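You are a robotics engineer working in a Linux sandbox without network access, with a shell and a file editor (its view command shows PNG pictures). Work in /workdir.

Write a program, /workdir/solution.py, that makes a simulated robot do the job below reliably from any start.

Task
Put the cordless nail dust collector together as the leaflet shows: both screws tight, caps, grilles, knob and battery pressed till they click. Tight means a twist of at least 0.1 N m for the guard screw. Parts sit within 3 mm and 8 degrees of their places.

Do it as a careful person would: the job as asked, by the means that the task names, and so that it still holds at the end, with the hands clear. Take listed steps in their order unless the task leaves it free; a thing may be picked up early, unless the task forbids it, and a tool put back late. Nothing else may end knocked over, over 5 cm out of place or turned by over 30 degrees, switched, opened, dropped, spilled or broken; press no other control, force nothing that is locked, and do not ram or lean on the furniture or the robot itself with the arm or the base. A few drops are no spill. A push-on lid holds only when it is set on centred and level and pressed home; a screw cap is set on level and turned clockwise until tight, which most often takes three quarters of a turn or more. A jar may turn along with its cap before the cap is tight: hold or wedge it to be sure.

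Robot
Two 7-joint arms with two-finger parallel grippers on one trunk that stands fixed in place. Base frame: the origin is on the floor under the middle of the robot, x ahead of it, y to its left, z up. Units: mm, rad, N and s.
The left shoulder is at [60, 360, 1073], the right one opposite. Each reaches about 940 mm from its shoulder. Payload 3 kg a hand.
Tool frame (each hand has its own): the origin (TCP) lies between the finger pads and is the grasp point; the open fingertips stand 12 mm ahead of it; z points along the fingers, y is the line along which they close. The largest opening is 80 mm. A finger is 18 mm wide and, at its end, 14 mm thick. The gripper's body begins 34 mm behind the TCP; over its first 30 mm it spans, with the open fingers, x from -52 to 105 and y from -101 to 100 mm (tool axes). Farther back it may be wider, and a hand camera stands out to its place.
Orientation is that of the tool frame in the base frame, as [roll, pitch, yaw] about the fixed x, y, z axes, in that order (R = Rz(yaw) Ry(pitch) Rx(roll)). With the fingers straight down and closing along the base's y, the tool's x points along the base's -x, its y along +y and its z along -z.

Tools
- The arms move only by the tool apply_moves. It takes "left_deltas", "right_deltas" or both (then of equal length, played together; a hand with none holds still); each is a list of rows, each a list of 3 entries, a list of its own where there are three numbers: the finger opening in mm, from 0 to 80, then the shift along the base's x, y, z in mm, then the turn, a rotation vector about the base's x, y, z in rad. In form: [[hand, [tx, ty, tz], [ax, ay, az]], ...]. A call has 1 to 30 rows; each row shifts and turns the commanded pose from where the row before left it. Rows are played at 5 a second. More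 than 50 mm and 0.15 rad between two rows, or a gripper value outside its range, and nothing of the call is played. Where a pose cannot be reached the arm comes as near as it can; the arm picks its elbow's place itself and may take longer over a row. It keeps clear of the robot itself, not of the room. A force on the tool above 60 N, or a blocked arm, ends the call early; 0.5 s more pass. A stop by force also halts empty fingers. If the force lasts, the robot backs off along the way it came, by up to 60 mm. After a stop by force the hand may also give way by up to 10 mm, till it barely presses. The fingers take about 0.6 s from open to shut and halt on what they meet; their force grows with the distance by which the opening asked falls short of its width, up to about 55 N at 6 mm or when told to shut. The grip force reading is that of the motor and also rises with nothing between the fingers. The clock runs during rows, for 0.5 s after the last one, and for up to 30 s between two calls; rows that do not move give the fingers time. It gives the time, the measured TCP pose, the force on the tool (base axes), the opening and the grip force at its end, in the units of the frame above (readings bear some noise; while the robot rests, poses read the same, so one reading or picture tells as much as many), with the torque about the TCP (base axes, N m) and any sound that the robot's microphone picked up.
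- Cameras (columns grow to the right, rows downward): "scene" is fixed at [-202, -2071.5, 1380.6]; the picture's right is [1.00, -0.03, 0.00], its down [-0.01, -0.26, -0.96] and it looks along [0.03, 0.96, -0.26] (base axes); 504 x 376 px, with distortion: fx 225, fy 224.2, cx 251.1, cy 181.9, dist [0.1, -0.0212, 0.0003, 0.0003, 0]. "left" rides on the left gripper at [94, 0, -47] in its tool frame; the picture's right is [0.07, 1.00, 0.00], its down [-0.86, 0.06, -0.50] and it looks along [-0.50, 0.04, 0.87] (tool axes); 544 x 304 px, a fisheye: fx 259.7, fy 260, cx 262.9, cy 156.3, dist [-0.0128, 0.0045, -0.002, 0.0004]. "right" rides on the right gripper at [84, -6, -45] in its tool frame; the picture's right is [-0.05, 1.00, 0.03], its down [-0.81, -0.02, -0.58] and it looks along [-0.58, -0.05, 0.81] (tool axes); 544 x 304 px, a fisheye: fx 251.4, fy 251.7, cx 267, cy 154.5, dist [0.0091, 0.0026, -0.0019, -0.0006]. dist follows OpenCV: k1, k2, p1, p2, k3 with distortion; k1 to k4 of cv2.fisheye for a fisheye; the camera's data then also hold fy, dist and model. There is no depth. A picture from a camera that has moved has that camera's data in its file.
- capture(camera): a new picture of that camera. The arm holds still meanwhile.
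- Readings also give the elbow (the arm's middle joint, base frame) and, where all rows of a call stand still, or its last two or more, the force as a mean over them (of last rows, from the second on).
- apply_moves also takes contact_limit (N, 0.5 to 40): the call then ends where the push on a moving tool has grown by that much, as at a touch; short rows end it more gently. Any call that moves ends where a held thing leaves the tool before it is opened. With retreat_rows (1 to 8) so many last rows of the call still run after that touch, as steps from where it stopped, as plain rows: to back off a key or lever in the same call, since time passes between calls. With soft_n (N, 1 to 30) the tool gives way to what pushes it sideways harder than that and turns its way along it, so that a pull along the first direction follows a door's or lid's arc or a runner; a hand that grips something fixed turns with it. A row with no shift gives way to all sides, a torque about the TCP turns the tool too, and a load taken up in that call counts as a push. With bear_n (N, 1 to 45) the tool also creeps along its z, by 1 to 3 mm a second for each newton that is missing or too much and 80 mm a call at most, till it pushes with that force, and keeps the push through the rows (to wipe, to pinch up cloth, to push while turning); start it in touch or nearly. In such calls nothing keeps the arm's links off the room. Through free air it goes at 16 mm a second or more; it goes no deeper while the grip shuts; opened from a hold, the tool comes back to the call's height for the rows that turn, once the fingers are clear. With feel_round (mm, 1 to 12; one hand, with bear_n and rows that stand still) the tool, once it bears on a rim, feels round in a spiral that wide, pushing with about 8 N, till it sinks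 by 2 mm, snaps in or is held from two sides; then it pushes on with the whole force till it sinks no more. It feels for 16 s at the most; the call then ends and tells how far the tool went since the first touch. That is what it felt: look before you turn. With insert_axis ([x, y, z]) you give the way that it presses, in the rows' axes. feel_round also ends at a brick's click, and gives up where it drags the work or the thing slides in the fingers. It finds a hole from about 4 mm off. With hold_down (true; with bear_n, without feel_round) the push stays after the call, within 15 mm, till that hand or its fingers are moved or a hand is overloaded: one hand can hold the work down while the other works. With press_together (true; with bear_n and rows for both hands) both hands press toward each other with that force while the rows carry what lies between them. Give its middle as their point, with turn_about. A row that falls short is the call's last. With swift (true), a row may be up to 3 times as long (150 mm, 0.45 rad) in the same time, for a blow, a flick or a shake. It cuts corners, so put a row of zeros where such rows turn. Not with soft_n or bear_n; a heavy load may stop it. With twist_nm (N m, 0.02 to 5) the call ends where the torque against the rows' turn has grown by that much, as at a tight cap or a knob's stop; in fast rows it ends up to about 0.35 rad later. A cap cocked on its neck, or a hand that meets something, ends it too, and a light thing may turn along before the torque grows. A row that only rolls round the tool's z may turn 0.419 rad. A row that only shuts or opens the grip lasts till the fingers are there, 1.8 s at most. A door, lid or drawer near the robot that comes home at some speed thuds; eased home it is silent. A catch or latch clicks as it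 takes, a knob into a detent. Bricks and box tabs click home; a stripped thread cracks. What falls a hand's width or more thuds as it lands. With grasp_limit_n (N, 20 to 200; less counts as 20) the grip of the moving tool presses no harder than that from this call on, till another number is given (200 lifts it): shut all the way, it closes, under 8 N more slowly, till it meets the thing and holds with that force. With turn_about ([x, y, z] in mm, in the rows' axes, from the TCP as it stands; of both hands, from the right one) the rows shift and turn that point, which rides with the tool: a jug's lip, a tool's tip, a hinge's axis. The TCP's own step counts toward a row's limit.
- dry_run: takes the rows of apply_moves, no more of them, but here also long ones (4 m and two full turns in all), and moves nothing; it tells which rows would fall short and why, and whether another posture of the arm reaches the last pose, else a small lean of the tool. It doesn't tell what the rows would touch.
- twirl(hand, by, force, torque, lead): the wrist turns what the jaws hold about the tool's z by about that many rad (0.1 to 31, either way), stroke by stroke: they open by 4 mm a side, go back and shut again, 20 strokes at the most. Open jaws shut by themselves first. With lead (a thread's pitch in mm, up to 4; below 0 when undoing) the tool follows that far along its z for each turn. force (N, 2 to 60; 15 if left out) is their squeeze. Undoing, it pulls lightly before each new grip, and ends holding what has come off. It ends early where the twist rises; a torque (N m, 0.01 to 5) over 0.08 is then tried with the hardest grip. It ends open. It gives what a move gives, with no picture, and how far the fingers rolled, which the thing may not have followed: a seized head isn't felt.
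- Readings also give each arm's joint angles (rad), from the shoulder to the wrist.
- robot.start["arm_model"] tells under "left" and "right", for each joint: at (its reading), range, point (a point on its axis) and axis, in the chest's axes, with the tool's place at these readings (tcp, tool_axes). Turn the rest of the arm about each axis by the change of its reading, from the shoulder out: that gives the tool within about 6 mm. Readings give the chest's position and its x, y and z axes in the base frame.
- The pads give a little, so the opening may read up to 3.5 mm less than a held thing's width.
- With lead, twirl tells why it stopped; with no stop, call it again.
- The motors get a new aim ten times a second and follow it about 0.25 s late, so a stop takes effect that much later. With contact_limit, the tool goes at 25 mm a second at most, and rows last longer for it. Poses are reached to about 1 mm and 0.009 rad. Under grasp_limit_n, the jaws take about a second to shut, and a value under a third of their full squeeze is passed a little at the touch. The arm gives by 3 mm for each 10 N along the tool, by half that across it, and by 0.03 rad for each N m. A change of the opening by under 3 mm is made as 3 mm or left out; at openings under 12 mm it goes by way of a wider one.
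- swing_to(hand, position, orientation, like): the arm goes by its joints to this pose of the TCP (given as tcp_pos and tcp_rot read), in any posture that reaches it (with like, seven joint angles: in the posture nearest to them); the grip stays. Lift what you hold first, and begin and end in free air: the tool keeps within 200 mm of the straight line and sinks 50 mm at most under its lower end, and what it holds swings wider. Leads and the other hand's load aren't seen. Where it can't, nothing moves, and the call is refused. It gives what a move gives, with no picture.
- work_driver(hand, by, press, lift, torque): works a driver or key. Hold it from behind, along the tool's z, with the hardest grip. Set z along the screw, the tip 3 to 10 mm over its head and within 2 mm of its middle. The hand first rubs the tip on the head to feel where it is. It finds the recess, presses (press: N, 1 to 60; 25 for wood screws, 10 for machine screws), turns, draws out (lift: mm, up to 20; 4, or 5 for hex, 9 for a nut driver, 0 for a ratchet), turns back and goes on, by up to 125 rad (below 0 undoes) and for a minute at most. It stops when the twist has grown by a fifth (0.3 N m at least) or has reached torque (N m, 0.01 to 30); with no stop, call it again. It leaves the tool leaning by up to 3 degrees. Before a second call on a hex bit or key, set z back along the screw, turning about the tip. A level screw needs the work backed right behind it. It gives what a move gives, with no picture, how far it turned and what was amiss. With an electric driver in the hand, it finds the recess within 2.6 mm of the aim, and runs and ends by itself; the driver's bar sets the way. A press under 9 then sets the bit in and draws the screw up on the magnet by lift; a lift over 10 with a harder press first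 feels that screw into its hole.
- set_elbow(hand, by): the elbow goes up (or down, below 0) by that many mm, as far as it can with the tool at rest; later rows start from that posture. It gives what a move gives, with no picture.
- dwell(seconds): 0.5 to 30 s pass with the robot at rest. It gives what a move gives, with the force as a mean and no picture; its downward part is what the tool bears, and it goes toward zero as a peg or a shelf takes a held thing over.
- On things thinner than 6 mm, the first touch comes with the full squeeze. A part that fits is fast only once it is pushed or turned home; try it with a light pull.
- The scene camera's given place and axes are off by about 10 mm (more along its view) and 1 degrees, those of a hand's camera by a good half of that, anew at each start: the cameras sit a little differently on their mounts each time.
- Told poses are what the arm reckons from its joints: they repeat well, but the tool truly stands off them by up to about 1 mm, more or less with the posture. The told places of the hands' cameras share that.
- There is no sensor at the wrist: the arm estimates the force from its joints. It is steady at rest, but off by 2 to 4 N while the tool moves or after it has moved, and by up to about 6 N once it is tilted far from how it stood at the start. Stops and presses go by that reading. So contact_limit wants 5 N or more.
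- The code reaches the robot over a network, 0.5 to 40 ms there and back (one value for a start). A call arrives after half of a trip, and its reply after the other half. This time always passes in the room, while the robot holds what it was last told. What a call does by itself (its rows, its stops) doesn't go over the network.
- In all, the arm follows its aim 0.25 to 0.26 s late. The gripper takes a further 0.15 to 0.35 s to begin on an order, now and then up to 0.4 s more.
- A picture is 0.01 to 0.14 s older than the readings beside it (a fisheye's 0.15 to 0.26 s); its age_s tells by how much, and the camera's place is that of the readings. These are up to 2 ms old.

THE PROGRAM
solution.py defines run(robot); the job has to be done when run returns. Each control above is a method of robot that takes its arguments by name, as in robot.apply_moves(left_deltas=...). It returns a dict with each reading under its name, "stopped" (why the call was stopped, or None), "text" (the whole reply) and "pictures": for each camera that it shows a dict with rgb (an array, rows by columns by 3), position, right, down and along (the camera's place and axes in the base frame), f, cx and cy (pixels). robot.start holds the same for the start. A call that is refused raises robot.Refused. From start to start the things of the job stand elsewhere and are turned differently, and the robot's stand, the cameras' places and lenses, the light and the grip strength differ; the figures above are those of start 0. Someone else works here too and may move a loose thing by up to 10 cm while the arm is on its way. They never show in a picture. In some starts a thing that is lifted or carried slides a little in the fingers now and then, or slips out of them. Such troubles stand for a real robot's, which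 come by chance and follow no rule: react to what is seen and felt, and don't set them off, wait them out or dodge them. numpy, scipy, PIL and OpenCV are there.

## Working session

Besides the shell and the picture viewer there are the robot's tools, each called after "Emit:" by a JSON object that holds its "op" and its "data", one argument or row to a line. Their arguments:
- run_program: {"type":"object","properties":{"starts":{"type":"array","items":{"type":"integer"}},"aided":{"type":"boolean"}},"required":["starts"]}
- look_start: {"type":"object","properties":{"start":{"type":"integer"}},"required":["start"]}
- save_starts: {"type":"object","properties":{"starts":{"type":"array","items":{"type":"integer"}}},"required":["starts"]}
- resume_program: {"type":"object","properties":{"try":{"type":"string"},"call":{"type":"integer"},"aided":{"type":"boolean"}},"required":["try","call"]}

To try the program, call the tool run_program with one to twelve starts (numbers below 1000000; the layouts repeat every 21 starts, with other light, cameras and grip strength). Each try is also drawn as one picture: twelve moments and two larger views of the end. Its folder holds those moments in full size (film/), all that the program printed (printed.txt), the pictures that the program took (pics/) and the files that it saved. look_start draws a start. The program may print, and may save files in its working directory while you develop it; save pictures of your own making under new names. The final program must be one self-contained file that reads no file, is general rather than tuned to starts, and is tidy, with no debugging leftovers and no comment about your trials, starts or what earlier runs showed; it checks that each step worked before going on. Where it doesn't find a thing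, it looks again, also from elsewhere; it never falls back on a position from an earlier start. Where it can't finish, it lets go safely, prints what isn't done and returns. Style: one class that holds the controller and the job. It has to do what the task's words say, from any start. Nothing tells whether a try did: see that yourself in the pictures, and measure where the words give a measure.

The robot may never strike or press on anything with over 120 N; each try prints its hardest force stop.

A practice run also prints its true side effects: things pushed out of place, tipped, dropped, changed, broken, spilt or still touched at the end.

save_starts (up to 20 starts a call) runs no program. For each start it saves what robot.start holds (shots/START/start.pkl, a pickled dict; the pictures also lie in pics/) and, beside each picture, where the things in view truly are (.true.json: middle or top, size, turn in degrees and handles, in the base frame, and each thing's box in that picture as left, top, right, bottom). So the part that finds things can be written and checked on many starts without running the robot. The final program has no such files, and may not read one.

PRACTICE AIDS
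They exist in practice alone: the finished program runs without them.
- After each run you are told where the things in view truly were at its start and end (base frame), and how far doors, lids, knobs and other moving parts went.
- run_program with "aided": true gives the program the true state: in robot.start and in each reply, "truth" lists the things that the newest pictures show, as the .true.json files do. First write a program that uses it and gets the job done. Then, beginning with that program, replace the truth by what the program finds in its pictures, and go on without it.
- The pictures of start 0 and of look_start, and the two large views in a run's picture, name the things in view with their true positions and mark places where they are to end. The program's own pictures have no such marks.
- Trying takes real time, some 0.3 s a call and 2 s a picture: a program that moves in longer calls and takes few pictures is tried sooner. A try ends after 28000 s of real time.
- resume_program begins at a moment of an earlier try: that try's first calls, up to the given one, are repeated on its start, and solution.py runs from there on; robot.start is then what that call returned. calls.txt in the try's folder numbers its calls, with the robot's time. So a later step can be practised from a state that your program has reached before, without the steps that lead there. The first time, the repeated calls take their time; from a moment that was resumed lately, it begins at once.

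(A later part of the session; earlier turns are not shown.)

```bash
cd /workdir && sed -n 331,700p src/e_job.py; cat src/f_run.py
```

```text
        part.held = twist(untwist(inverse(self.tool(hand)) @ tool) * (1, 0, 1, 0, 1, 0)) @ inverse(grip.tool)
        hand.load, part.pose = part, pose
        self.lift(hand, 24)

    def let_go(self, hand):
        hand.load = None
        self.set_fingers(hand, max(self.read(hand, 'width') + SPARE, 16))
        self.lift(hand, 24)

    def set_down(self, hand, landing, pose):
        """Lowers the load to its landing and lets it go, so that it comes to rest at the pose."""
        self.travel(hand, shift(0, 0, 28) @ landing @ inverse(hand.load.held))
        if self.lower(hand, 24) > 3 or self.lower(hand, 4.5, stride=1.5, limit=6) > 7:
            self.lift(hand, 20)
            raise Setback('the spot is taken')
        hand.load.pose = pose
        self.let_go(hand)

    def plan(self, part, goal, aside=False, avoid=None, without=None):
        """The next hop of the part on its way to the goal."""
        kind, terrain = part.kind, self.terrain(part, without)
        doubts = self.doubts.setdefault(kind.name, np.zeros((2, len(GRIPS[kind.name]))))
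        hop = next_hop(kind, terrain, self.shoulders, part.pose, goal, [], doubts, aside)
        if hop.cost > RELAY_COST + 3:
            stops = [s for s in relays(kind, terrain, self.board)
                     if avoid is None or length(carry(s.pose, kind.form.hull) - avoid).min() > 70]
            hop = next_hop(kind, terrain, self.shoulders, part.pose, goal, stops, doubts, aside)
        note('plan', part, hop.cost, self.hands[hop.arm], hop.way, 'direct' if hop.stop is goal else carry(inverse(self.board), hop.end[:3, 3]).round(), hop.start @ hop.grip.tool, hop.end @ hop.grip.tool)  #D
        return hop

    def goal(self, kind, seat):
        """Where the fingers take a part. They cannot follow a grille down beside the guard's tab."""
        return stop(self.housing @ seat @ shift(0, 0, 3 * (kind is GRILLE)), seat=True)

    def make_hop(self, part, hop):
        hand = self.hands[hop.arm]
        self.doubts[part.kind.name][hop.arm, hop.way] += 1
        self.pick(part, hand, hop.grip, hop.start)
        if hop.stop.seat:
            self.insert(hand, levelled(inverse(self.housing) @ hop.end))
        else:
            self.set_down(hand, hop.end, hop.stop.pose)
        self.doubts[part.kind.name][hop.arm, hop.way] -= 1

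    def set_aside(self, part, avoid):
        """Moves a part to a free spot of the board, away from the point to avoid."""
        self.locate(part)
        self.make_hop(part, self.feasible(self.plan(part, self.goal(part.kind, part.kind.seats[0]), True, avoid)))

    def clear_for(self, planner, point, part=None):
        """The planner's plan; a part near the point that rules it out is first set aside."""
        plan = planner(None)
        if not np.isfinite(plan.cost):
            others = [other for other in self.loose(part) if other.kind is not DRIVER]
            others = sorted(others, key=lambda other: length(carry(other.pose, other.kind.form.hull) - point).min())[:3]
            for other in ([other for other in others if np.isfinite(planner(other).cost)] or others)[:1]:
                self.set_aside(other, point)
                plan = planner(None)
        return self.feasible(plan)

    # ------------------------------------------------------------ putting parts in

    def insert(self, hand, seat):
        """Sets the load into its seat, which is given in the housing's frame, and lets it go."""
        part, kind = hand.load, hand.load.kind
        entry = kind.entry + (kind.seats[0] - seat)[2, 3]
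        self.sounds.clear()

        def tool_at(height):
            return housing @ shift(0, 0, height) @ seat @ inverse(part.held)

        def outside():
            return (self.tool(hand) - tool_at(entry - 2.5))[2, 3] > 0

        for _ in range(3):
            housing, views = self.housing, []
            self.travel(hand, tool_at(entry + 30))
            for height in (6, 3):
                views.append(self.look(hand))
                self.see_load(hand, views)
                housing = self.find_housing_again([altered(v, screens=[*v.screens, (kind.form, v.tool @ part.held)]) for v in views])
                if not np.isfinite(crowding(self.terrain(), tool_at(4)[None], self.read(hand, 'width')[None] - 4)):
                    raise Setback('it has slid in the fingers')
                self.move(hand, tool_at(entry + height), stride=12)
            self.lower(hand, entry + 4, stride=2, limit=7)
            note('lowered', (self.tool(hand) - tool_at(0))[:3, 3], 'of', entry)  #D
            if (outside() or kind not in (FAN, GUARD, SCREW)) and not self.sounds:
                self.press(hand, 10 if kind is SCREW else 16, tool_at(-1)[2, 3])
                note('pushed', (self.tool(hand) - tool_at(0))[:3, 3])  #D
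            if outside():
                self.play((hand, self.rows(hand, [hand.aim] * 3)), bear_n=12, feel_round=3, insert_axis=[0, 0, -1])
                note('felt round', (self.tool(hand) - tool_at(0))[:3, 3])  #D
            if not outside():
                return self.let_go(hand)
            self.lift(hand, 12)
        raise Setback('it does not go in')

    def check_seat(self, part, hand):
        """Makes sure by sight that the part is in its seat, or on its way into it."""
        views, form, number = [self.look(hand)], part.kind.form, part.fitted
        part.fitted, part.pose = None, self.housing @ part.seat
        pose = self.find_housing_again([altered(v, screens=[*v.screens, (form, part.pose)]) for v in views]) @ part.seat
        depth = part.kind.entry / 2 * (part.kind is not FAN)
        fit = follow(views, form, shift(0, 0, depth) @ pose, (1, 1, depth), Z, [0], (.7, .7, 1, 1, 1, 1), [(self.assembly(), self.housing)])
        note('seated', fit.share, int(fit.extent), untwist(inverse(pose) @ fit.pose), **{part.kind.name: pose})  #D
        part.fitted = number

    def press_home(self, part):
        """Presses the part down from above and feels whether it is home."""
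        kind, top = part.kind, carry(self.housing @ part.seat, part.kind.height * Z)
        hand, level = self.touch(top, self.hands, kind.entry)
        needs_click = kind.clicks and self.sounds[-1:] not in (['snap'], ['click'])
        if needs_click or kind in (FILTER, REST) or level > top[2] + 1.5:
            above_tip = self.tool(hand)[2, 3] - level
            level = self.press(hand, 54 if needs_click else 30, top[2] + above_tip - 5) - above_tip
        note('pressed', level - top[2], self.sounds)  #D
        self.move(hand, shift(0, 0, 30) @ hand.aim)
        if not -4.5 < level - top[2] < 2:
            if not 0 < level - top[2] < kind.entry - 2:
                part.fitted = None
            raise Setback('it is not in its seat')
        if kind.clicks and self.sounds[-1:] not in (['snap'], ['click']):
            raise Setback('it has not clicked')

    def mount(self, kind, number):
        """Fetches a part of the kind and makes it fast in the seat of that number."""
        seat = kind.seats[number - 1]
        part = next((part for part in self.parts if part.kind is kind and part.fitted == number), None)
        if part is None:
            parts = [part for part in self.loose() if part.kind is kind]
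            if not parts:
                raise Setback('it is nowhere to be seen')
            part = min(parts, key=lambda part: len(parts) > 1 and min(self.plan(part, self.goal(kind, seat)).cost, 40)
                       - part.pose[1, 3] * np.sign(seat[1, 3]) / 200)
        for _ in range(5):
            if not part.fitted:
                self.locate(part)
                hop = self.clear_for(lambda other: self.plan(part, self.goal(kind, seat), without=other), middle_of(part), part)
                self.make_hop(part, hop)
                if hop.stop.seat:
                    part.fitted, part.seat = number, seat
                    self.check_seat(part, self.hands[hop.arm])
        if not part.fitted:
            raise Setback('it does not come to lie the right way')
        if kind is SCREW:
            self.run_down(part)
        elif kind is not FAN:
            self.press_home(part)

    # ------------------------------------------------------------ the screws

    def roll(self, hand, rows, sink=0.):
        """Rolls the wrist clockwise by so many rows, sinking by so much in each."""
        step = shift(0, 0, sink) @ turn(Z, np.sign(rows) * ROLL_STEP)
        self.play((hand, self.rows(hand, [hand.aim @ np.linalg.matrix_power(step, k + 1) for k in range(abs(rows))])))

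    def run_down(self, screw):
        """Turns the screw down with the fingers until its head lies on the guard."""
        for attempt in range(3):
            point = carry(self.housing, (*screw.seat[:2, 3], SCREW.height))
            hand = min(self.hands, key=lambda hand: length(point - hand.shoulder))
            proud = self.touch(point - THREAD * Z, [hand], 10)[1] - (point[2] - THREAD) if attempt else THREAD - 1
            note('proud', proud)  #D
            if proud < -2.5 or proud > THREAD + 2:
                screw.fitted = None
                raise Setback('it is not in its hole')
            if proud < 1:
                return
            away = point - hand.shoulder
            yaw = np.degrees(np.arctan2(away[1], away[0])) - 45 * hand.side + 6 * ROLL_STEP
            hand.opening = 20
            self.travel(hand, shift(*point + (proud - THREAD + 9.3 + 16) * Z) @ turn(Z, yaw) @ DOWN)
            if self.lower(hand, 16, stride=3, limit=6) > 2:
                self.lift(hand, 20)
                raise Setback('the fingers met something')
            screw.seat = shift(*screw.seat[:2, 3], -THREAD)
            for _ in range(int(proud / PITCH * 360 / (12 * ROLL_STEP)) + 2):
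                self.set_fingers(hand, 0, grasp_limit_n=20 if proud > 0 else 200)
                if abs(self.read(hand, 'width') - 10) > 2.5:
                    break
                sink = PITCH * ROLL_STEP / 360 * (self.tool(hand)[2, 3] > point[2] - THREAD + 9.9)
                self.roll(hand, 12, sink)
                proud -= PITCH * 12 * ROLL_STEP / 360
                self.set_fingers(hand, 17)
                self.roll(hand, -12)
            self.let_go(hand)
        raise Setback('it does not turn down')

    def aim_driver(self, hand, screw, bearing):
        """Brings the screwdriver's tip over the screw while the other hand watches. Tells the tool's poses for a stroke."""
        driver, watcher = hand.load, self.other(hand)
        head = self.housing @ screw.seat @ shift(0, 0, SCREW.height)
        stroke = inverse(self.housing) @ self.feasible(driver_stroke(self.terrain(), hand.shoulder, head, driver.held, bearing)).choice
        self.travel(hand, self.housing @ shift(0, 0, 22) @ stroke[0] @ inverse(driver.held))
        first, second = self.feasible(onlooking(self.terrain(), watcher.shoulder, head[:3, 3], hand.aim)).choice
        views = [self.look_from(watcher, first, alone=False)]
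        self.move(watcher, second)
        views.append(self.look(watcher))
        self.park(watcher)
        tool = self.tool(hand)
        poses = sweep(views, DRIVER.form, [tool @ turn(X, a) @ turn(Y, b) @ driver.held for a in spread(3, 3) for b in spread(9, 3)],
                      lattice(spread(8, .8), spread(8, .8), spread(6, 2)), 3)
        fit = best_fit(views, DRIVER.form, poses, (5, 5, 3, 3, 3, .1))
        note('tip', fit.share, (fit.pose - tool @ driver.held)[:3, 3], rotation_of(fit.pose @ inverse(tool @ driver.held)), driver=fit.pose)  #D
        if fit.share < .3:
            raise Setback('the screwdriver has slid in the fingers')
        driver.held = inverse(tool) @ fit.pose
        return self.find_housing_again(views, height=3) @ stroke @ inverse(driver.held)

    def drive(self, hand, stroke):
        """Sets the screwdriver into the screw and makes the stroke. Tells whether the screw came tight."""
        self.move(hand, shift(0, 0, 14) @ stroke[0])
        self.lower(hand, 22, stride=2, limit=6)
        self.press(hand, 12, stroke[0][2, 3] - 8, ease=False)
        pressed, twists, tight = shift(*(hand.aim - stroke[0])[:3, 3]), [self.read(hand, 'moment')[2]], False
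        for before, tool in itertools.pairwise(sum((steps(*ends) for ends in itertools.pairwise(stroke)), [stroke[0]])):
            if not self.play((hand, self.rows(hand, [pressed @ tool]))):
                break
            twists.append(self.read(hand, 'moment')[2])
            if twists[-1] - np.median(twists[:-3] or twists[:1]) > TIGHT:
                self.play((hand, self.rows(hand, [pressed @ before] * 2)))
                tight = twists[-1] - self.read(hand, 'moment')[2] > .6 * TIGHT
                note('eased', self.read(hand, 'moment')[2])  #D
                if tight:
                    break
                self.play((hand, self.rows(hand, [pressed @ tool])))
        note('twists', ' '.join('%.2f' % t for t in twists), self.read(hand, 'joint angles'))  #D
        self.lift(hand, 30)
        return tight

    def take_driver(self):
        driver = next((part for part in self.loose() if part.kind is DRIVER), None)
        if driver is None:
            raise Setback('the screwdriver is nowhere to be seen')
        self.locate(driver)

        def planner(other):
            costs, poses = holds(DRIVER, self.terrain(driver, other), self.shoulders, [[driver.pose]], DRIVER.spins)
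            costs = costs[0] + [grip.cost for grip in GRIPS['driver']]
            return cheapest(costs, list(zip(GRIPS['driver'], poses[0, costs.min(1).argmin()])))

        plan = self.clear_for(planner, carry(driver.pose, 170 * Z), driver)
        self.pick(driver, self.hands[plan.arm], *plan.choice)
        driver.pose = self.places.setdefault('driver', driver.pose)
        return self.hands[plan.arm]

    def tighten(self):
        """Tightens both screws with the screwdriver, which the hand holds crosswise, and lays it back in its place."""
        hand = self.take_driver()
        for screw in [part for part in self.parts if part.kind is SCREW]:
            for bearing in (55, 55, 35, 55, 15, 55):
                screw.tight = screw.tight or self.drive(hand, self.aim_driver(hand, screw, bearing))
            if not screw.tight:
                raise Setback('a screw does not come tight')
        self.set_down(hand, hand.load.pose, hand.load.pose)

    # ------------------------------------------------------------ bringing the work within reach

    def rides(self, part):
        """Whether the part lies on the board rather than on the table."""
        return carry(part.pose, part.kind.form.hull)[:, 2].min() > self.board[2, 3] + BOARD - 5

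    def follow_board(self, motion):
        for part in filter(self.rides, self.loose()):
            part.pose = motion @ part.pose
        self.board = motion @ self.board
        return motion

    def slide_board(self, distance):
        """Pushes the board away from the robot, or toward it, by its two blocks."""
        blocks, way = SHAPES['blocks'].solids[::-1], np.sign(distance)
        tools = [self.clear_for(lambda other: pushing(self.terrain(other), hand.shoulder, self.board, block, way),
                                carry(self.board, block.hull.mean(0))).choice for hand, block in zip(self.hands, blocks)]
        for hand, tool in zip(self.hands, tools):
            hand.opening = 0
            self.travel(hand, shift(0, 0, 40) @ tool, alone=hand is self.hands[0])
            if self.lower(hand, 40) > 3:
                raise Setback('the fingers met something')
        slide = shift(*self.board[:3, 0] * (distance + 8 * way))
        self.play(*[(hand, self.rows(hand, steps(hand.aim, slide @ hand.aim, 4.01))) for hand in self.hands], contact_limit=30)
        gone = np.mean([self.board[:3, 0] @ (self.tool(hand) - tool)[:3, 3] for hand, tool in zip(self.hands, tools)])
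        gone = way * max(abs(gone) - 7, 0)
        self.drawn -= gone
        self.housing = self.follow_board(shift(*self.board[:3, 0] * gone)) @ self.housing
        for step in (-5 * way * self.board[:3, 0], 50 * Z):
            self.play(*[(hand, self.rows(hand, steps(hand.aim, shift(*step) @ hand.aim, 15))) for hand in self.hands])
        reckoned = self.housing
        self.find_housing_again([self.look_from(self.hands[1], self.housing @ shift(-100, y, 160) @ DOWN) for y in (-70, 20)])
        self.follow_board(self.housing @ inverse(reckoned))
        note('slid', gone)  #D
        if abs(gone - distance) > 12:
            raise Setback('the board does not slide')

    def pick_costs(self, part, terrain, shoulders):
        costs = holds(part.kind, terrain, shoulders, [[part.pose]], part.kind.spins)[0][0]
        return (costs + [grip.cost for grip in GRIPS[part.kind.name]]).min(1)

    def before_board(self, distance):
        """The parts that the board would push along the table if it were drawn nearer by the distance."""
        hulls = [(part, carry(inverse(self.board) @ part.pose, part.kind.form.hull)) for part in self.loose()]
        return [part for part, hull in hulls if distance and part.kind is not DRIVER and
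                ((hull[:, 0] < -168) & (hull[:, 0] > -185 - distance) & (hull[:, 2] < BOARD - 5)).any()]

    def draw_board(self):
        """Draws the board nearer if parts or seats lie at the end of the arms' reach."""
        missing = [kind.name for kind in PARTS if sum(part.kind is kind for part in self.parts) < len(kind.seats)]
        if missing:
            raise Setback(f'a {missing[0]} is nowhere to be seen')
        distances = np.array([d for d in (0, 30, 50, 70, 90) if d + self.drawn < 95])
        shoulders = [shoulder + d * self.board[:3, 0] for d in distances for shoulder in self.shoulders]
        costs = distances / 30 + 6 * (distances > 0) + [4 * len(self.before_board(d)) for d in distances]
        for part in filter(self.rides, self.loose()):
            if length((middle_of(part) - self.shoulders)[:, :2]).min() > 730:
                costs += np.minimum(self.pick_costs(part, self.terrain(part), shoulders), 40).reshape(-1, 2).min(1)
        for seat in SCREW.seats + KNOB.seats + BATTERY.seats:
            tool = self.housing @ shift(*seat[:2, 3], 30) @ DOWN
            efforts = np.reshape([strain(self.terrain(), shoulder, tool[None]) for shoulder in shoulders], (-1, 2)).min(1)
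            costs += np.minimum(efforts, 5 if seat[0, 3] > 50 else 40)
        distance = distances[costs.argmin()]
        note('draw', distance, costs, *self.before_board(distance))  #D
        if distance:
            for part in self.before_board(distance):
                self.set_aside(part, carry(self.board, (-90, 310, BOARD)))
            self.slide_board(-distance)

    def free_hemmed_parts(self):
        """Moves parts away from the housing that the parts put in before them would keep the hand from."""
        for part in self.loose():
            if part.kind in PARTS[3:] and (np.abs(carry(inverse(self.housing), middle_of(part))[:2]) < (200, 230)).all():
                earlier = [(kind.form, self.housing @ seat) for kind in PARTS[:PARTS.index(part.kind)] for seat in kind.seats]
                fixed = self.things(*self.parts) + [(SHAPES['board'], self.board)]
                now, later = (self.pick_costs(part, make_terrain(things, self.board[2, 3] + TABLE), self.shoulders).min()
                              for things in (fixed, fixed + earlier))
                note('hemmed?', part, now, later)  #D
                if later > now + 6:
                    self.set_aside(part, middle_of(part))

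    # ------------------------------------------------------------ the job

    def empty_hands(self):
        """Puts whatever a hand holds back where it was taken, or else on a free spot."""
        for hand in self.hands:
            if hand.load and self.read(hand, 'width') < 4:
                hand.load = None
            if hand.load:
                part = hand.load
                spots = [middle_of(part)] + free_spots(self.terrain(), self.board, 4)
                for spot in spots:
                    pose = shift(*(spot - spots[0])[:2], 0) @ part.pose
                    with suppress(Setback):
                        if hand.load:
                            self.set_down(hand, pose, pose)
            if hand.load:
                self.lower(hand, 200)
                self.let_go(hand)

    def persist(self, step, *arguments):
        """Does a step; after a setback, takes a new look at everything and tries again."""
        for attempt in range(ATTEMPTS):
            try:
                if attempt:
                    self.empty_hands()
                    self.look_again()
                return step(*arguments)
            except (Setback, self.robot.Refused) as setback:
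                note('SETBACK', setback)  #D
                reason = setback
        raise Setback(reason)

    def work(self):
        tasks = [('draw the board nearer', self.draw_board), ('make room', self.free_hemmed_parts)]
        for kind in PARTS:
            tasks += [(f'fit {kind.name} {number + 1}', self.mount, kind, number + 1) for number in range(len(kind.seats))]
            tasks += [('tighten the screws', self.tighten)] * (kind is SCREW)
        try:
            if not self.parts:
                self.take_stock(self.survey())
            for name, *step in tasks:
                if name not in self.done:
                    checkpoint(self, name)  #D
                    self.persist(*step)
                    self.done.append(name)
        except Setback as setback:
            print(f'Stopped because {setback}. Not done:', ', '.join(name for name, *_ in tasks if name not in self.done))
        checkpoint(self, 'end')  #D
        self.empty_hands()
        if self.drawn > 15:
            self.persist(lambda: self.slide_board(self.drawn))
        for hand in self.hands:
            self.park(hand)


def run(robot):
    Assembler(robot).work()
```

```bash
cd /workdir && cat dev/wrap.py dev/build.py dev/lg.sh dev/ed.py; ls dev; ls runs 2>/dev/null | tail; ls
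```

```text
# ======================= DEV WRAPPER
import pickle, time, os, traceback
np.set_printoptions(precision=1, suppress=True, linewidth=200)
cv2.setNumThreads(1)
KINDS = {k.name: k for k in (FAN, CAP, GUARD, SCREW, FILTER, GRILLE, BATTERY, KNOB, REST, DRIVER)}
NAMES={'fan':'fan wheel','cap':'hub cap','guard':'fan guard','screw':'guard screw','filter':'filter cartridge','grille':'filter grille','battery':'battery pack','knob':'speed knob','rest':'wrist rest','driver':'cross screwdriver','housing':'dust collector housing','board':'dust collector board','leaflet':'dust collector leaflet'}
STD=('time_s','left_tcp','right_tcp','left_ft','right_ft','left_mom','right_mom','left_wid','right_wid','left_grip','right_grip','left_joint','right_joint','left_elbow','right_elbow','chest','left joints allow','right joints allow','left_mean','right_mean')
DEV = Record(log=None, calls=0, truth=[], t0=time.time(), sim=0, pic=None)
class Pk(pickle.Pickler):
    def persistent_id(s, o):
        if isinstance(o, Record) and KINDS.get(getattr(o, 'name', None)) is o: return o.name
class Up(pickle.Unpickler):
    def persistent_load(s, n): return KINDS[n]
def dump(o, f):
    with open(f, 'wb') as h: Pk(h).dump(o)
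def undump(f): return Up(open(f, 'rb')).load()
def fmt(a):
    if isinstance(a, (float, np.floating)): return '%.2f' % a
    if isinstance(a, np.ndarray) and a.shape == (4, 4): return '<%s %s %.0f>' % (a[:3, 3].round(), lean_and_yaw(a)[0][:2].round(), lean_and_yaw(a)[1])
    if isinstance(a, Record): return getattr(a, 'name', None) or (a.kind.name if hasattr(a, 'kind') else '.')
    return str(a)
def versus(name, pose, truth=None):
    c = carry(pose, SHAPES[name].middle); T = [t for t in (truth or DEV.truth) if t['name'] == NAMES[name]]
    if not T: return '%s@%s t%.0f' % (name, c, angle_between(pose[:3, 2], Z))
    t = min(T, key=lambda t: length(c - t['centre']))
    return '%s@%s err%s t%.0f/%d' % (name, c.round(), c - t['centre'], angle_between(pose[:3, 2], Z), t['tilt'])
def note(*a, **k):
    if DEV.log: print('#%d' % DEV.calls, *map(fmt, a), *[versus(n, p) for n, p in k.items()], file=DEV.log, flush=True)
class Proxy:
    def __init__(s, robot): s.r = robot; s.start = robot.start; s.Refused = robot.Refused
    def __getattr__(s, name):
        def call(**k):
            t = time.time(); o = getattr(s.r, name)(**k); DEV.calls += 1
            if name == 'capture':
                DEV.truth = o.get('truth') or []; DEV.pic = dict(o['pictures'][k['camera']])
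            elif name != 'dry_run':
                h = k.get('hand') or ('left' if 'left_deltas' in k else 'right'); DEV.sim = o['time_s']
                txt = '|'.join(l for l in o['text'].split('\n') if not l.startswith(STD))
                txt = re.sub(r'stopped in row (\d+).*?the force on the tool changed[^|]*', r'TOUCH\1', txt); txt = re.sub(r'stops so far[^|]*', '', txt)
                print('  %d %s%s n%d t%.0f/%.0f' % (DEV.calls, h[0], '' if name == 'apply_moves' else ' ' + name, len(k.get(h + '_deltas', ())), o['time_s'], time.time() - DEV.t0), np.array(o[h + '_tcp_pos']), 'F', np.array(o[h + '_ft_force']).round(), 'M%.2f' % o[h + '_moment'][2],
                      'w%.1f/%.0f' % (o[h + '_width'], o[h + '_grip_force']), *['%s=%s' % (a[:5], b) for a, b in k.items() if np.isscalar(b) and a != 'hand'], txt[:260], file=DEV.log, flush=True)
            return o
        return call
def pack(v): return dict(vars(altered(v, image=v.image.astype(np.uint8), grain=None, glint=None, screens=None, colour=None)), opening=v.opening)
def unpack(d):
    v = Record(**{**d, **layers(d['image'].astype(np.float32)), 'screens': [(fingers(d['opening']), d['tool'])]}); del v.colour
    return v
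_look = Assembler.look
def look(self, hand):
    v = _look(self, hand); v.opening = float(self.read(hand, 'width')); v.truth = DEV.truth; v.call = DEV.calls; v.hand = hand.name
    dump((pack(v), state(self)), 'v%04d.pk' % DEV.calls); return v
Assembler.look = look
def state(self): return {k: v for k, v in vars(self).items() if k not in ('robot', 'map', 'views')}
def checkpoint(self, tag):
    dump(state(self), 'ck%04d.pk' % DEV.calls); note('=====', tag)
def restore(f, robot=None):
    a = Assembler.__new__(Assembler); vars(a).update(undump(f) if isinstance(f, str) else f); a.robot = robot; a.map = Record(key=None); a.views = []
    vars(a).setdefault('places', {}); [vars(p).setdefault('tight', False) for p in a.parts]
    return a
def run(robot):
    DEV.log = open('log.txt', 'w')
    if RESUME and robot.start.get('time_s', 9) > 1:
        C = [(restore('/workdir/runs/%s/ck%04d.pk' % r, Proxy(robot)), r) for r in RESUME]
        a, r = min(C, key=lambda c: sum(length(np.subtract(c[0].reading[k], robot.start[k])) for k in ('left_tcp_pos', 'right_tcp_pos') if k in robot.start)); DEV.calls = r[1]; note('resumed', r)
    else: a = Assembler(Proxy(robot))
    try: MAIN(a)
    except Exception: print(traceback.format_exc()[-600:]); note(traceback.format_exc())
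    print('sim %.0f real %.0f cpu %.0f calls %d' % (DEV.sim, time.time() - DEV.t0, time.process_time(), DEV.calls))
RESUME = None
def MAIN(a): a.work()
"""build.py final | build.py [main.py] [try call]"""
import sys,glob,re
src=''.join(open(f).read() for f in sorted(glob.glob('/workdir/src/*.py'))); a=sys.argv[1:]
if a==['final']: src=re.sub(r'(?m)^.*  #D\n','',src)
else:
    src+=open('/workdir/dev/wrap.py').read()
    if a and a[0].endswith('.py'): src+=open(a.pop(0)).read()
    if a: src+='RESUME=%r\n'%[(t,int(c)) for t,c in zip(a[::2],a[1::2])]
compile(src,'solution.py','exec'); open('/workdir/solution.py','w').write(src); print(src.count('\n'),'lines')
#!/bin/bash
# lg.sh run from to [all]
awk -v a=$2 -v b=$3 -v all=$4 '{n=$1; sub("#","",n); n+=0; if(n>=a && n<=b && (all=="all" || /^#/ || /heard|left the|reach|stopped|TOUCH/)) print}' /workdir/runs/$1/log.txt | cut -c1-${W:-170}
def sub(f,*pairs):
    p='/workdir/src/'+{'a':'a_geometry','b':'b_vision','c':'c_finding','d':'d_planning','e':'e_job','f':'f_run'}[f]+'.py'; s=open(p).read()
    for a,b in zip(pairs[::2],pairs[1::2]):
        assert s.count(a)==1,(s.count(a),a[:80]); s=s.replace(a,b)
    open(p,'w').write(s)
def method(f,name,new):
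    """replace a whole def (function or method)"""
    import re
    p='/workdir/src/'+{'a':'a_geometry','b':'b_vision','c':'c_finding','d':'d_planning','e':'e_job','f':'f_run'}[f]+'.py'; s=open(p).read()
    m=re.search(r'(?m)^( *)def %s\(.*\n((\1 +.*\n)|\n(?=\n*\1 +\S))*'%name,s); assert m,name
    open(p,'w').write(s[:m.start()]+new.lstrip('\n')+s[m.end():] if new else s[:m.start()]+s[m.end():].lstrip('\n'))
base.py
build.py
cmp.py
collect1.py
ed.py
geo.py
lg.sh
lst.py
lst2.py
lst3.py
m_collect.py
m_drv.py
m_once.py
meas.py
mont.py
off.py
off_old.py
par.sh
pk.py
screws.pk
stock1.pk
stock13.pk
stock15.pk
stock16.pk
stock2.pk
stock20.pk
stock3.pk
stock4.pk
stock5.pk
stock6.pk
stock7.pk
t1.py
t10.py
t11.py
t12.py
t13.py
t14.py
t15.py
t16.py
t17.py
t18.py
t19.py
t2.py
t20.py
t21.py
t22.py
t23.py
t24.py
t25.py
t26.py
t27.py
t3.py
t4.py
t5.py
t6.py
t7.py
t8.py
t9.py
wrap.py
031_start4
032_start18
032_start4
033_start4
034_start4
035_start4
036_start18
036_start4
037_start4
037_start6
dev
pics
runs
shots
solution.py
src
start0
v
```

```bash
cd /workdir && ls runs | wc -l; du -sh runs; df -h . | tail -1; cat dev/off.py dev/t24.py dev/t25.py dev/t26.py dev/m_once.py dev/par.sh; grep -n "SETBACK\|=====" runs/037_start6/log.txt | cut -c1-120
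```

```text
62
1.4G	runs
/dev/vda        252G  2.9G   79G   4% /
"""offline helpers"""
import glob,sys
exec(''.join(open(f).read() for f in sorted(glob.glob('/workdir/src/*.py')))+open('/workdir/dev/wrap.py').read())
np.set_printoptions(precision=2,suppress=True,linewidth=170)
def rundir(n,r='*'): return sorted(glob.glob('/workdir/runs/%s_start%s'%(r,n)))[-1]
def view(d,call):
    v,s=undump('%s/v%04d.pk'%(d if '/' in d else '/workdir/runs/'+d,call)); return unpack(v),restore(s)
def surveyed(n):
    d=os.path.dirname(sorted(glob.glob('/workdir/runs/*_start%d/close.pk'%n))[-1]); V,s=undump(d+'/survey.pk'); return d,[unpack(v) for v in V],restore(s)
def truths(views):
    T=[]
    for v in views[::-1]:
        for t in v.truth:
            if not any(u['name']==t['name'] and length(np.subtract(u['centre'],t['centre']))<9 for u in T): T.append(t)
    return T
def show(im,f=os.environ.get('OUT','/workdir/v/a.png')): cv2.imwrite(f,np.clip(im,0,255).astype(np.uint8)[:,:,::-1])
def tile(ims,cols):
    ims=ims or [np.zeros((1,170,3),np.uint8)]
    h=max(i.shape[0] for i in ims); w=max(i.shape[1] for i in ims); M=np.zeros((h*((len(ims)+cols-1)//cols),w*cols,3),np.uint8)
    for k,i in enumerate(ims): M[k//cols*h:k//cols*h+i.shape[0],k%cols*w:k%cols*w+i.shape[1]]=i
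    return M
def overlay(v,form,pose,size=260,half=None,text='',screens=(),dots=True):
    u=project(v,carry(pose,form.hull)); c=(u.min(0)+u.max(0))/2; half=half or min(272,(u.max(0)-u.min(0)).max()/2*1.25+4); k=size/2/half
    A=np.array([[-k,0,size/2+k*c[0]],[0,-k,size/2+k*c[1]]]); im=cv2.warpAffine((255*(v.image/255)**.75).astype(np.uint8),A,(size,size),flags=cv2.INTER_CUBIC)
    if dots:
      for m in match_edges([v],form,pose,2,screens):
        for a,o,w in zip(project(v,carry(pose,m.place)),m.offset,m.weight): cv2.circle(im,tuple(np.round((A@np.r_[a,1])*8).astype(int).tolist()),8,(0,255,0) if abs(o)<.8 and w>.1 else (255,0,0),-1,cv2.LINE_AA,3)
    cv2.putText(im,text,(2,12),0,.42,(255,255,0),1); return im
"""dry planning of the whole job"""
exec(open('/workdir/dev/off.py').read())
import io
class Dry(Assembler):
    def locate(s,p): pass
    def pick(s,part,hand,grip,pose): hand.load=part; part.held=inverse(grip.tool); s.l=angle_between((pose@grip.tool)[:3,2],-Z)
    def make_hop(s,part,hop):
        Assembler.make_hop(s,part,hop); l2=angle_between((hop.end@hop.grip.tool)[:3,2],-Z)
        if not hop.stop.seat or hop.cost>5.5: out.append('%s%s%.0f(%.0f,%.0f)%s'%(part.kind.name[:3],'LR'[hop.arm],hop.cost,s.l,l2,'' if hop.stop.seat else '>'))
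    def insert(s,hand,seat): hand.load=None
    def set_down(s,hand,landing,pose): hand.load.pose=pose; hand.load=None
    def press_home(s,p): pass
    def run_down(s,p): p.seat=shift(*p.seat[:2,3],-THREAD)
    def look_again(s): pass
    def park(s,h): pass
    def tighten(s):
        h=s.take_driver(); out.append('drv%s%.0f/%s'%(h.name[0],s.l,'/'.join('%.0f'%driver_stroke(s.terrain(),h.shoulder,s.housing@t@shift(0,0,8),h.load.held).cost for t in SCREW.seats))); h.load=None
    def persist(s,step,*a):
        try: step(*a)
        except Setback as e: out.append('FAIL:%s:%s'%(a[0].name if a else step.__name__,str(e)[:7]))
    def slide_board(s,distance):
        for hand,block in zip(s.hands,SHAPES['blocks'].solids[::-1]): s.clear_for(lambda o:pushing(s.terrain(o),hand.shoulder,s.board,block,np.sign(distance)),carry(s.board,block.hull.mean(0)))
        S=shift(*s.board[:3,0]*distance); s.board,s.housing,s.drawn=S@s.board,S@s.housing,s.drawn-distance; out.append('[%d]'%distance)
        for p in s.loose(): p.pose=S@p.pose
checkpoint=inspect=lambda *a:0
for n in map(int,sys.argv[1:]):
    a=restore('dev/stock%d.pk'%n); a.__class__=Dry; DEV.log=io.StringIO(); out=[]; t0=time.time(); a.work(); print(n,'%.0fs'%(time.time()-t0),*out,flush=True)
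    if os.environ.get('V'): print(DEV.log.getvalue())
show(tile([],1))
exec(open('/workdir/dev/off.py').read())
d=sys.argv[1]; ims=[]
for c in sys.argv[2:]:
    v,a=view(d,int(c)); im=(255*(v.image/255)**.75).astype(np.uint8)[::-1,::-1].copy(); cv2.putText(im,c,(2,14),0,.5,(255,255,0),1); ims.append(im)
show(tile(ims,min(3,len(ims))))
"""when did things move (from truths in the views)"""
exec(open('/workdir/dev/off.py').read())
d='/workdir/runs/'+sys.argv[1]; seen=[]
for f in sorted(glob.glob(d+'/v*.pk')):
    v,s=undump(f)
    for t in v['truth']:
        if t['name'] in [NAMES[n] for n in sys.argv[2:]] and not any(u['name']==t['name'] and length(np.subtract(u['centre'],t['centre']))<float(os.environ.get('D',3)) and abs((u['yaw']-t['yaw']+180)%360-180)<float(os.environ.get('A',400)) for u in seen):
            seen.append(t); print(v['call'],t['name'],t['centre'],t['yaw'],t['tilt'])
ATTEMPTS=1
class Halt(Exception): pass
def _halt(self): raise Halt()
Assembler.empty_hands=_halt
def MAIN(a):
    with suppress(Halt): a.work()
export OMP_NUM_THREADS=1 OPENBLAS_NUM_THREADS=1
OUT=/workdir/v/p1.png python $1 1 2 3 4 5 6 > /tmp/p1.txt 2>&1 &
OUT=/workdir/v/p2.png python $1 7 13 15 16 20 > /tmp/p2.txt 2>&1; wait; cat /tmp/p1.txt /tmp/p2.txt
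python -c "
import cv2,numpy as np
a=[cv2.imread('/workdir/v/p%d.png'%i) for i in (1,2)]; cv2.imwrite('/workdir/v/a.png',np.vstack(a))"
49:#44 ===== draw the board nearer
64:#57 ===== make room
68:#57 ===== fit fan 1
93:#75 ===== fit fan 2
117:#94 ===== fit cap 1
159:#126 ===== fit cap 2
199:#158 ===== fit guard 1
228:#181 ===== fit screw 1
305:#247 ===== fit screw 2
323:#264 SETBACK it slipped out of the fingers
444:#386 ===== tighten the screws
455:#397 SETBACK it slipped out of the fingers
495:#437 SETBACK no hand can get at it
539:#481 SETBACK no hand can get at it
579:#521 SETBACK no hand can get at it
580:#521 ===== end
608:#548 SETBACK the board does not slide
644:#583 SETBACK the board does not slide
678:#616 SETBACK the board does not slide
712:#649 SETBACK the board does not slide
```

View /workdir/start0/pics/000_right.png

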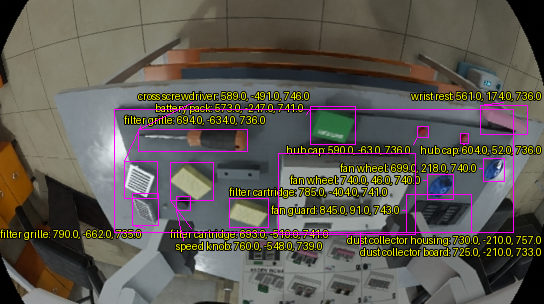

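```bash
cd /workdir && W=190 dev/lg.sh 037_start6 94 158 all
```

```text
#94 housing 5 0.80 [ 0.   0.3 -1.   0.   0.  -0. ] housing@[ 632. -128.  766.] err[ 0.1  0.1 -1. ] t0/0
#94 seated 0.55 60 [ 0.1  0.8  0.4 -0.3 -0.2 -0. ] fan@[638. -87. 761.] err[-0.1  0.  -0.5] t0/0
#94 ===== fit cap 1
#94 plan cap 0.10 right 1 direct <[ 496. -183.  754.] [-0.  0.] 3> <[ 636. -169.  785.] [-0.  0.] 49>
#94 plan cap 0.62 right 0 direct <[ 748. -100.  754.] [-0. -0.] 16> <[ 636. -169.  785.] [ 0. -0.] 49>
  95 l n11 t225/285 [ 470.4 -242.5  804.8] F [ 0.  2. -1.] M-0.10 w79.9/0 
  97 l n6 t227/286 [ 432.1 -196.7  804.5] F [ 2.  2. -0.] M-0.13 w79.9/0 
#98 inspect 0.82 cap@[ 496. -183.  745.] err[ 0.3 -0.1 -0.2] t0/0
#98 plan cap 0.11 right 1 direct <[ 496. -183.  754.] [ 0. -0.] -0> <[ 636. -169.  785.] [-0.  0.] 49>
  99 l n26 t233/291 [ 499.1  470.  1079.9] F [ 1.  2. -0.] M-0.13 w79.9/0 
  100 r n14 t237/292 [ 495.8 -183.   786.1] F [ 1. -1.  1.] M-0.01 w24.8/0 
#101 pick cap right <[ 496. -183.  754.] [ 0. -0.] -0> 0.80 34 [-0.6 -0.8 -0.3] cap@[ 496. -183.  745.] err[ 0.3 -0.1  0.5] t0/0
  102 r n7 t239/294 [ 496.5 -183.4  753.9] F [ 2. -2.  2.] M-0.01 w24.8/0 conta=8 
  103 r n2 t240/295 [ 496.6 -183.4  754. ] F [ 2. -2.  1.] M-0.03 w15.5/66 grasp=200 
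  104 r n3 t241/296 [ 496.6 -183.9  778.2] F [ 1. -0.  1.] M0.01 w15.5/66 
  105 r n13 t244/300 [ 636.9 -169.   819.9] F [ 0. -0.  1.] M-0.04 w15.5/66 
#106 held 0.55 17 [1.  0.2 0.1] [-0.1  1.6  0. ] cap@[ 636. -170.  811.] err[-0.1 -0.9  0.3] t2/0
#106 housing 5 0.76 [-0.1 -0.1 -0.3  0.1 -0.   0. ] housing@[ 632. -128.  767.] err[ 0.1  0.1 -0.3] t0/0
  107 r n4 t246/302 [ 637.2 -169.1  795.8] F [ 2. -2.  2.] M0.06 w15.5/66 
#108 held 0.62 35 [ 0.1  0.  -0.1] [-0.3  0.3  0. ] cap@[ 636. -170.  787.] err[-0.7 -0.9  0.2] t1/1
#108 housing 5 0.74 [-0.1 -0.  -0.2  0.1 -0.  -0. ] housing@[ 632. -128.  767.] err[-0.1  0.  -0.2] t0/0
  109 r n2 t247/304 [ 637.1 -168.1  792.7] F [ 1. -0.  3.] M0.04 w15.5/67 
  110 r n5 t249/306 [ 638.3 -167.5  790. ] F [ 1. -0.  1.] M0.10 w15.5/66 conta=7 TOUCH5
#110 lowered [1.3 0.8 5.6] of 5.50
  111 r n1 t250/308 [ 637.5 -168.1  789.8] F [ 2. -1. 10.] M0.10 w15.5/66 
  112 r n1 t250/309 [ 637.6 -168.1  789.8] F [ 0. -1. 16.] M0.10 w15.5/66 
  113 r n1 t251/311 [ 637.7 -168.1  789.9] F [ 2. -1. 17.] M0.10 w15.5/66 
  114 r n1 t252/312 [ 637.2 -168.4  789.8] F [ 1. -1.  2.] M0.25 w15.5/66 
#114 pushed [ 0.2 -0.1  5.4]
  115 r n3 t261/332 [ 636.  -169.9  785.5] F [ 1. -1.  2.] M0.10 w15.5/66 bear_=12 feel_=3 the right tool went since the first touch: [-2.0, -2.1, -4.4]|stopped in row 3 (right hand): it san
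#115 felt round [-1.  -1.6  1.1]
  116 r n2 t263/334 [ 636.  -169.9  785.4] F [ 1. -1.  1.] M0.09 w23.8/0 
  117 r n3 t264/335 [ 636.1 -170.3  809.4] F [1. 0. 1.] M-0.17 w23.8/0 
#118 housing 5 0.77 [-0.1 -1.1 -0.8  0.1  0.  -0. ] housing@[ 632. -129.  766.] err[-0.2 -0.1 -0.8] t0/0
#118 seated 0.79 34 [-0.1 -0.5  1.   0.  -0.4 -0. ] cap@[ 636. -170.  775.] err[ 0.1 -0.2 -1.8] t0/0
  119 r n5 t266/337 [ 636.4 -170.3  813.3] F [-0. -1.  0.] M0.02 w0.0/50 
  120 r n4 t267/337 [ 636.3 -170.5  796.2] F [ 2. -0.  4.] M0.03 w0.0/50 conta=8 
  121 r n8 t269/339 [ 636.5 -170.5  794. ] F [2. 0. 2.] M0.08 w0.0/50 conta=6 TOUCH4
  122 r n1 t270/341 [ 636.3 -170.4  793.8] F [ 2. -1. 10.] M0.02 w0.0/50 
  123 r n1 t270/342 [ 636.4 -170.2  793.6] F [ 1. -2. 18.] M0.05 w0.0/50 
  124 r n1 t271/344 [ 636.6 -170.5  792.7] F [-1. -2. 25.] M0.04 w0.0/50 heard: snap
  125 r n2 t272/346 [ 636.6 -170.5  793. ] F [ 3. -0.  2.] M0.04 w0.0/50 
#125 pressed -0.30 ['snap']
  126 r n2 t273/347 [ 636.6 -170.6  822.3] F [1. 0. 1.] M-0.04 w0.0/51 
#126 ===== fit cap 2
  127 r n18 t278/350 [688.1 -88.8 827.3] F [ 2. -1.  1.] M0.04 w79.9/0 
  129 r n6 t280/352 [725.8 -43.5 826.7] F [2. 0. 1.] M-0.08 w79.9/0 
#130 inspect 0.73 cap@[749. -99. 745.] err[ 0.6 -0.1 -0.4] t0/0
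#130 plan cap 1.21 right 0 direct <[749. -99. 754.] [0. 0.] 11> <[638. -88. 785.] [ 0. -0.] 79>
  131 r n23 t287/356 [747.9 -99.5 785.8] F [ 2. -2.  1.] M-0.02 w24.8/0 
#132 pick cap right <[749. -99. 754.] [0. 0.] 11> 0.00 3 [0. 0. 0.] cap@[749. -99. 745.] err[112.6  70.9 -30.5] t0/0
  133 r n7 t289/358 [749.1 -98.7 754.3] F [ 1. -1.  2.] M-0.01 w24.8/0 conta=8 
  134 r n2 t290/359 [749.1 -98.7 754.2] F [ 1. -1.  2.] M-0.02 w15.5/67 grasp=200 
  135 r n3 t291/360 [748.1 -98.8 777.7] F [ 2. -2.  1.] M0.08 w15.5/66 
  136 r n15 t295/364 [638.3 -87.6 820.2] F [ 2. -1.  0.] M0.05 w15.5/67 
#137 held 0.71 20 [1.2 0.1 0.2] [-0.1  2.2  0. ] cap@[638. -89. 811.] err[-0.1 -1.3  0.3] t2/1
#137 housing 5 0.75 [ 0.3  0.7 -0.4  0.1 -0.  -0. ] housing@[ 632. -128.  767.] err[ 0.1  0.6 -0.5] t0/0
  138 r n4 t297/367 [638.  -85.6 796.6] F [ 2. -1.  1.] M-0.08 w15.5/66 
#139 held 0.73 41 [ 0.2  0.  -0.1] [-0.   0.3  0. ] cap@[638. -87. 788.] err[-0.3 -1.1 -0.4] t0/2
#139 housing 5 0.71 [-0.1 -0.1 -0.5  0.1 -0.   0. ] housing@[ 632. -129.  767.] err[ 0.1  0.5 -0.5] t0/0
  140 r n2 t298/369 [637.8 -85.6 793.3] F [2. 0. 3.] M0.18 w15.5/66 
  141 r n5 t300/370 [638.2 -85.7 790.4] F [ 2. -2.  2.] M0.02 w15.5/66 conta=7 TOUCH4
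#141 lowered [0.  0.5 5.9] of 5.50
  142 r n1 t300/372 [638.4 -85.8 790.4] F [ 2. -1.  9.] M0.03 w15.5/66 
  143 r n1 t301/373 [638.4 -85.9 790.4] F [ 0. -2. 16.] M0.02 w15.5/66 
  144 r n1 t302/375 [638.5 -85.9 790.4] F [ 2. -2. 17.] M0.02 w15.5/66 
  145 r n1 t302/376 [638.5 -86.1 790.4] F [1. 0. 3.] M0.14 w15.5/66 
#145 pushed [0.3 0.1 5.9]
  146 r n3 t312/398 [638.  -88.1 786. ] F [ 1. -2.  1.] M0.09 w15.5/66 bear_=12 feel_=3 the right tool went since the first touch: [-1.1, -2.3, -4.4]|stopped in row 3 (right hand): it sank a
#146 felt round [-0.2 -1.9  1.5]
  147 r n2 t314/400 [638.  -88.  785.9] F [ 1. -2.  0.] M0.09 w23.4/0 
  148 r n3 t315/400 [638.  -88.2 809.2] F [ 1. -2.  1.] M0.00 w23.4/0 
#149 housing 5 0.79 [-0.3 -1.  -1.3  0.   0.  -0.1] housing@[ 632. -129.  766.] err[-0.2 -0.5 -1.3] t0/0
#149 seated 0.78 34 [ 0.3 -0.7  0.8  0.5  0.1 -0. ] cap@[638. -89. 775.] err[-0.4 -0.6 -2.3] t0/0
  150 r n5 t317/402 [637.8 -88.2 812.9] F [-0. -2.  1.] M-0.04 w0.0/45 
  151 r n4 t318/403 [638.1 -88.8 795.8] F [ 2. -2.  2.] M0.00 w0.0/45 conta=8 
  152 r n8 t320/406 [638.4 -88.5 793.8] F [ 2. -2.  1.] M-0.04 w0.0/45 conta=6 TOUCH7
  153 r n1 t321/408 [638.3 -88.3 793.6] F [ 1. -3.  9.] M-0.06 w0.0/45 
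  154 r n1 t322/409 [638.2 -88.3 793.5] F [ 2. -2. 16.] M-0.06 w0.0/45 
  155 r n1 t322/411 [638.3 -88.3 793.3] F [-1. -4. 25.] M-0.06 w0.0/45 
  156 r n1 t323/413 [637.9 -88.9 792.4] F [-0. -3. 33.] M-0.15 w0.0/45 heard: snap
  157 r n2 t324/415 [637.7 -88.9 792.7] F [ 1. -1.  3.] M-0.15 w0.0/45 
#157 pressed -0.60 ['snap']
  158 r n2 t325/416 [637.8 -89.1 822.5] F [ 0. -1.  0.] M-0.04 w0.0/45 
#158 ===== fit guard 1
```

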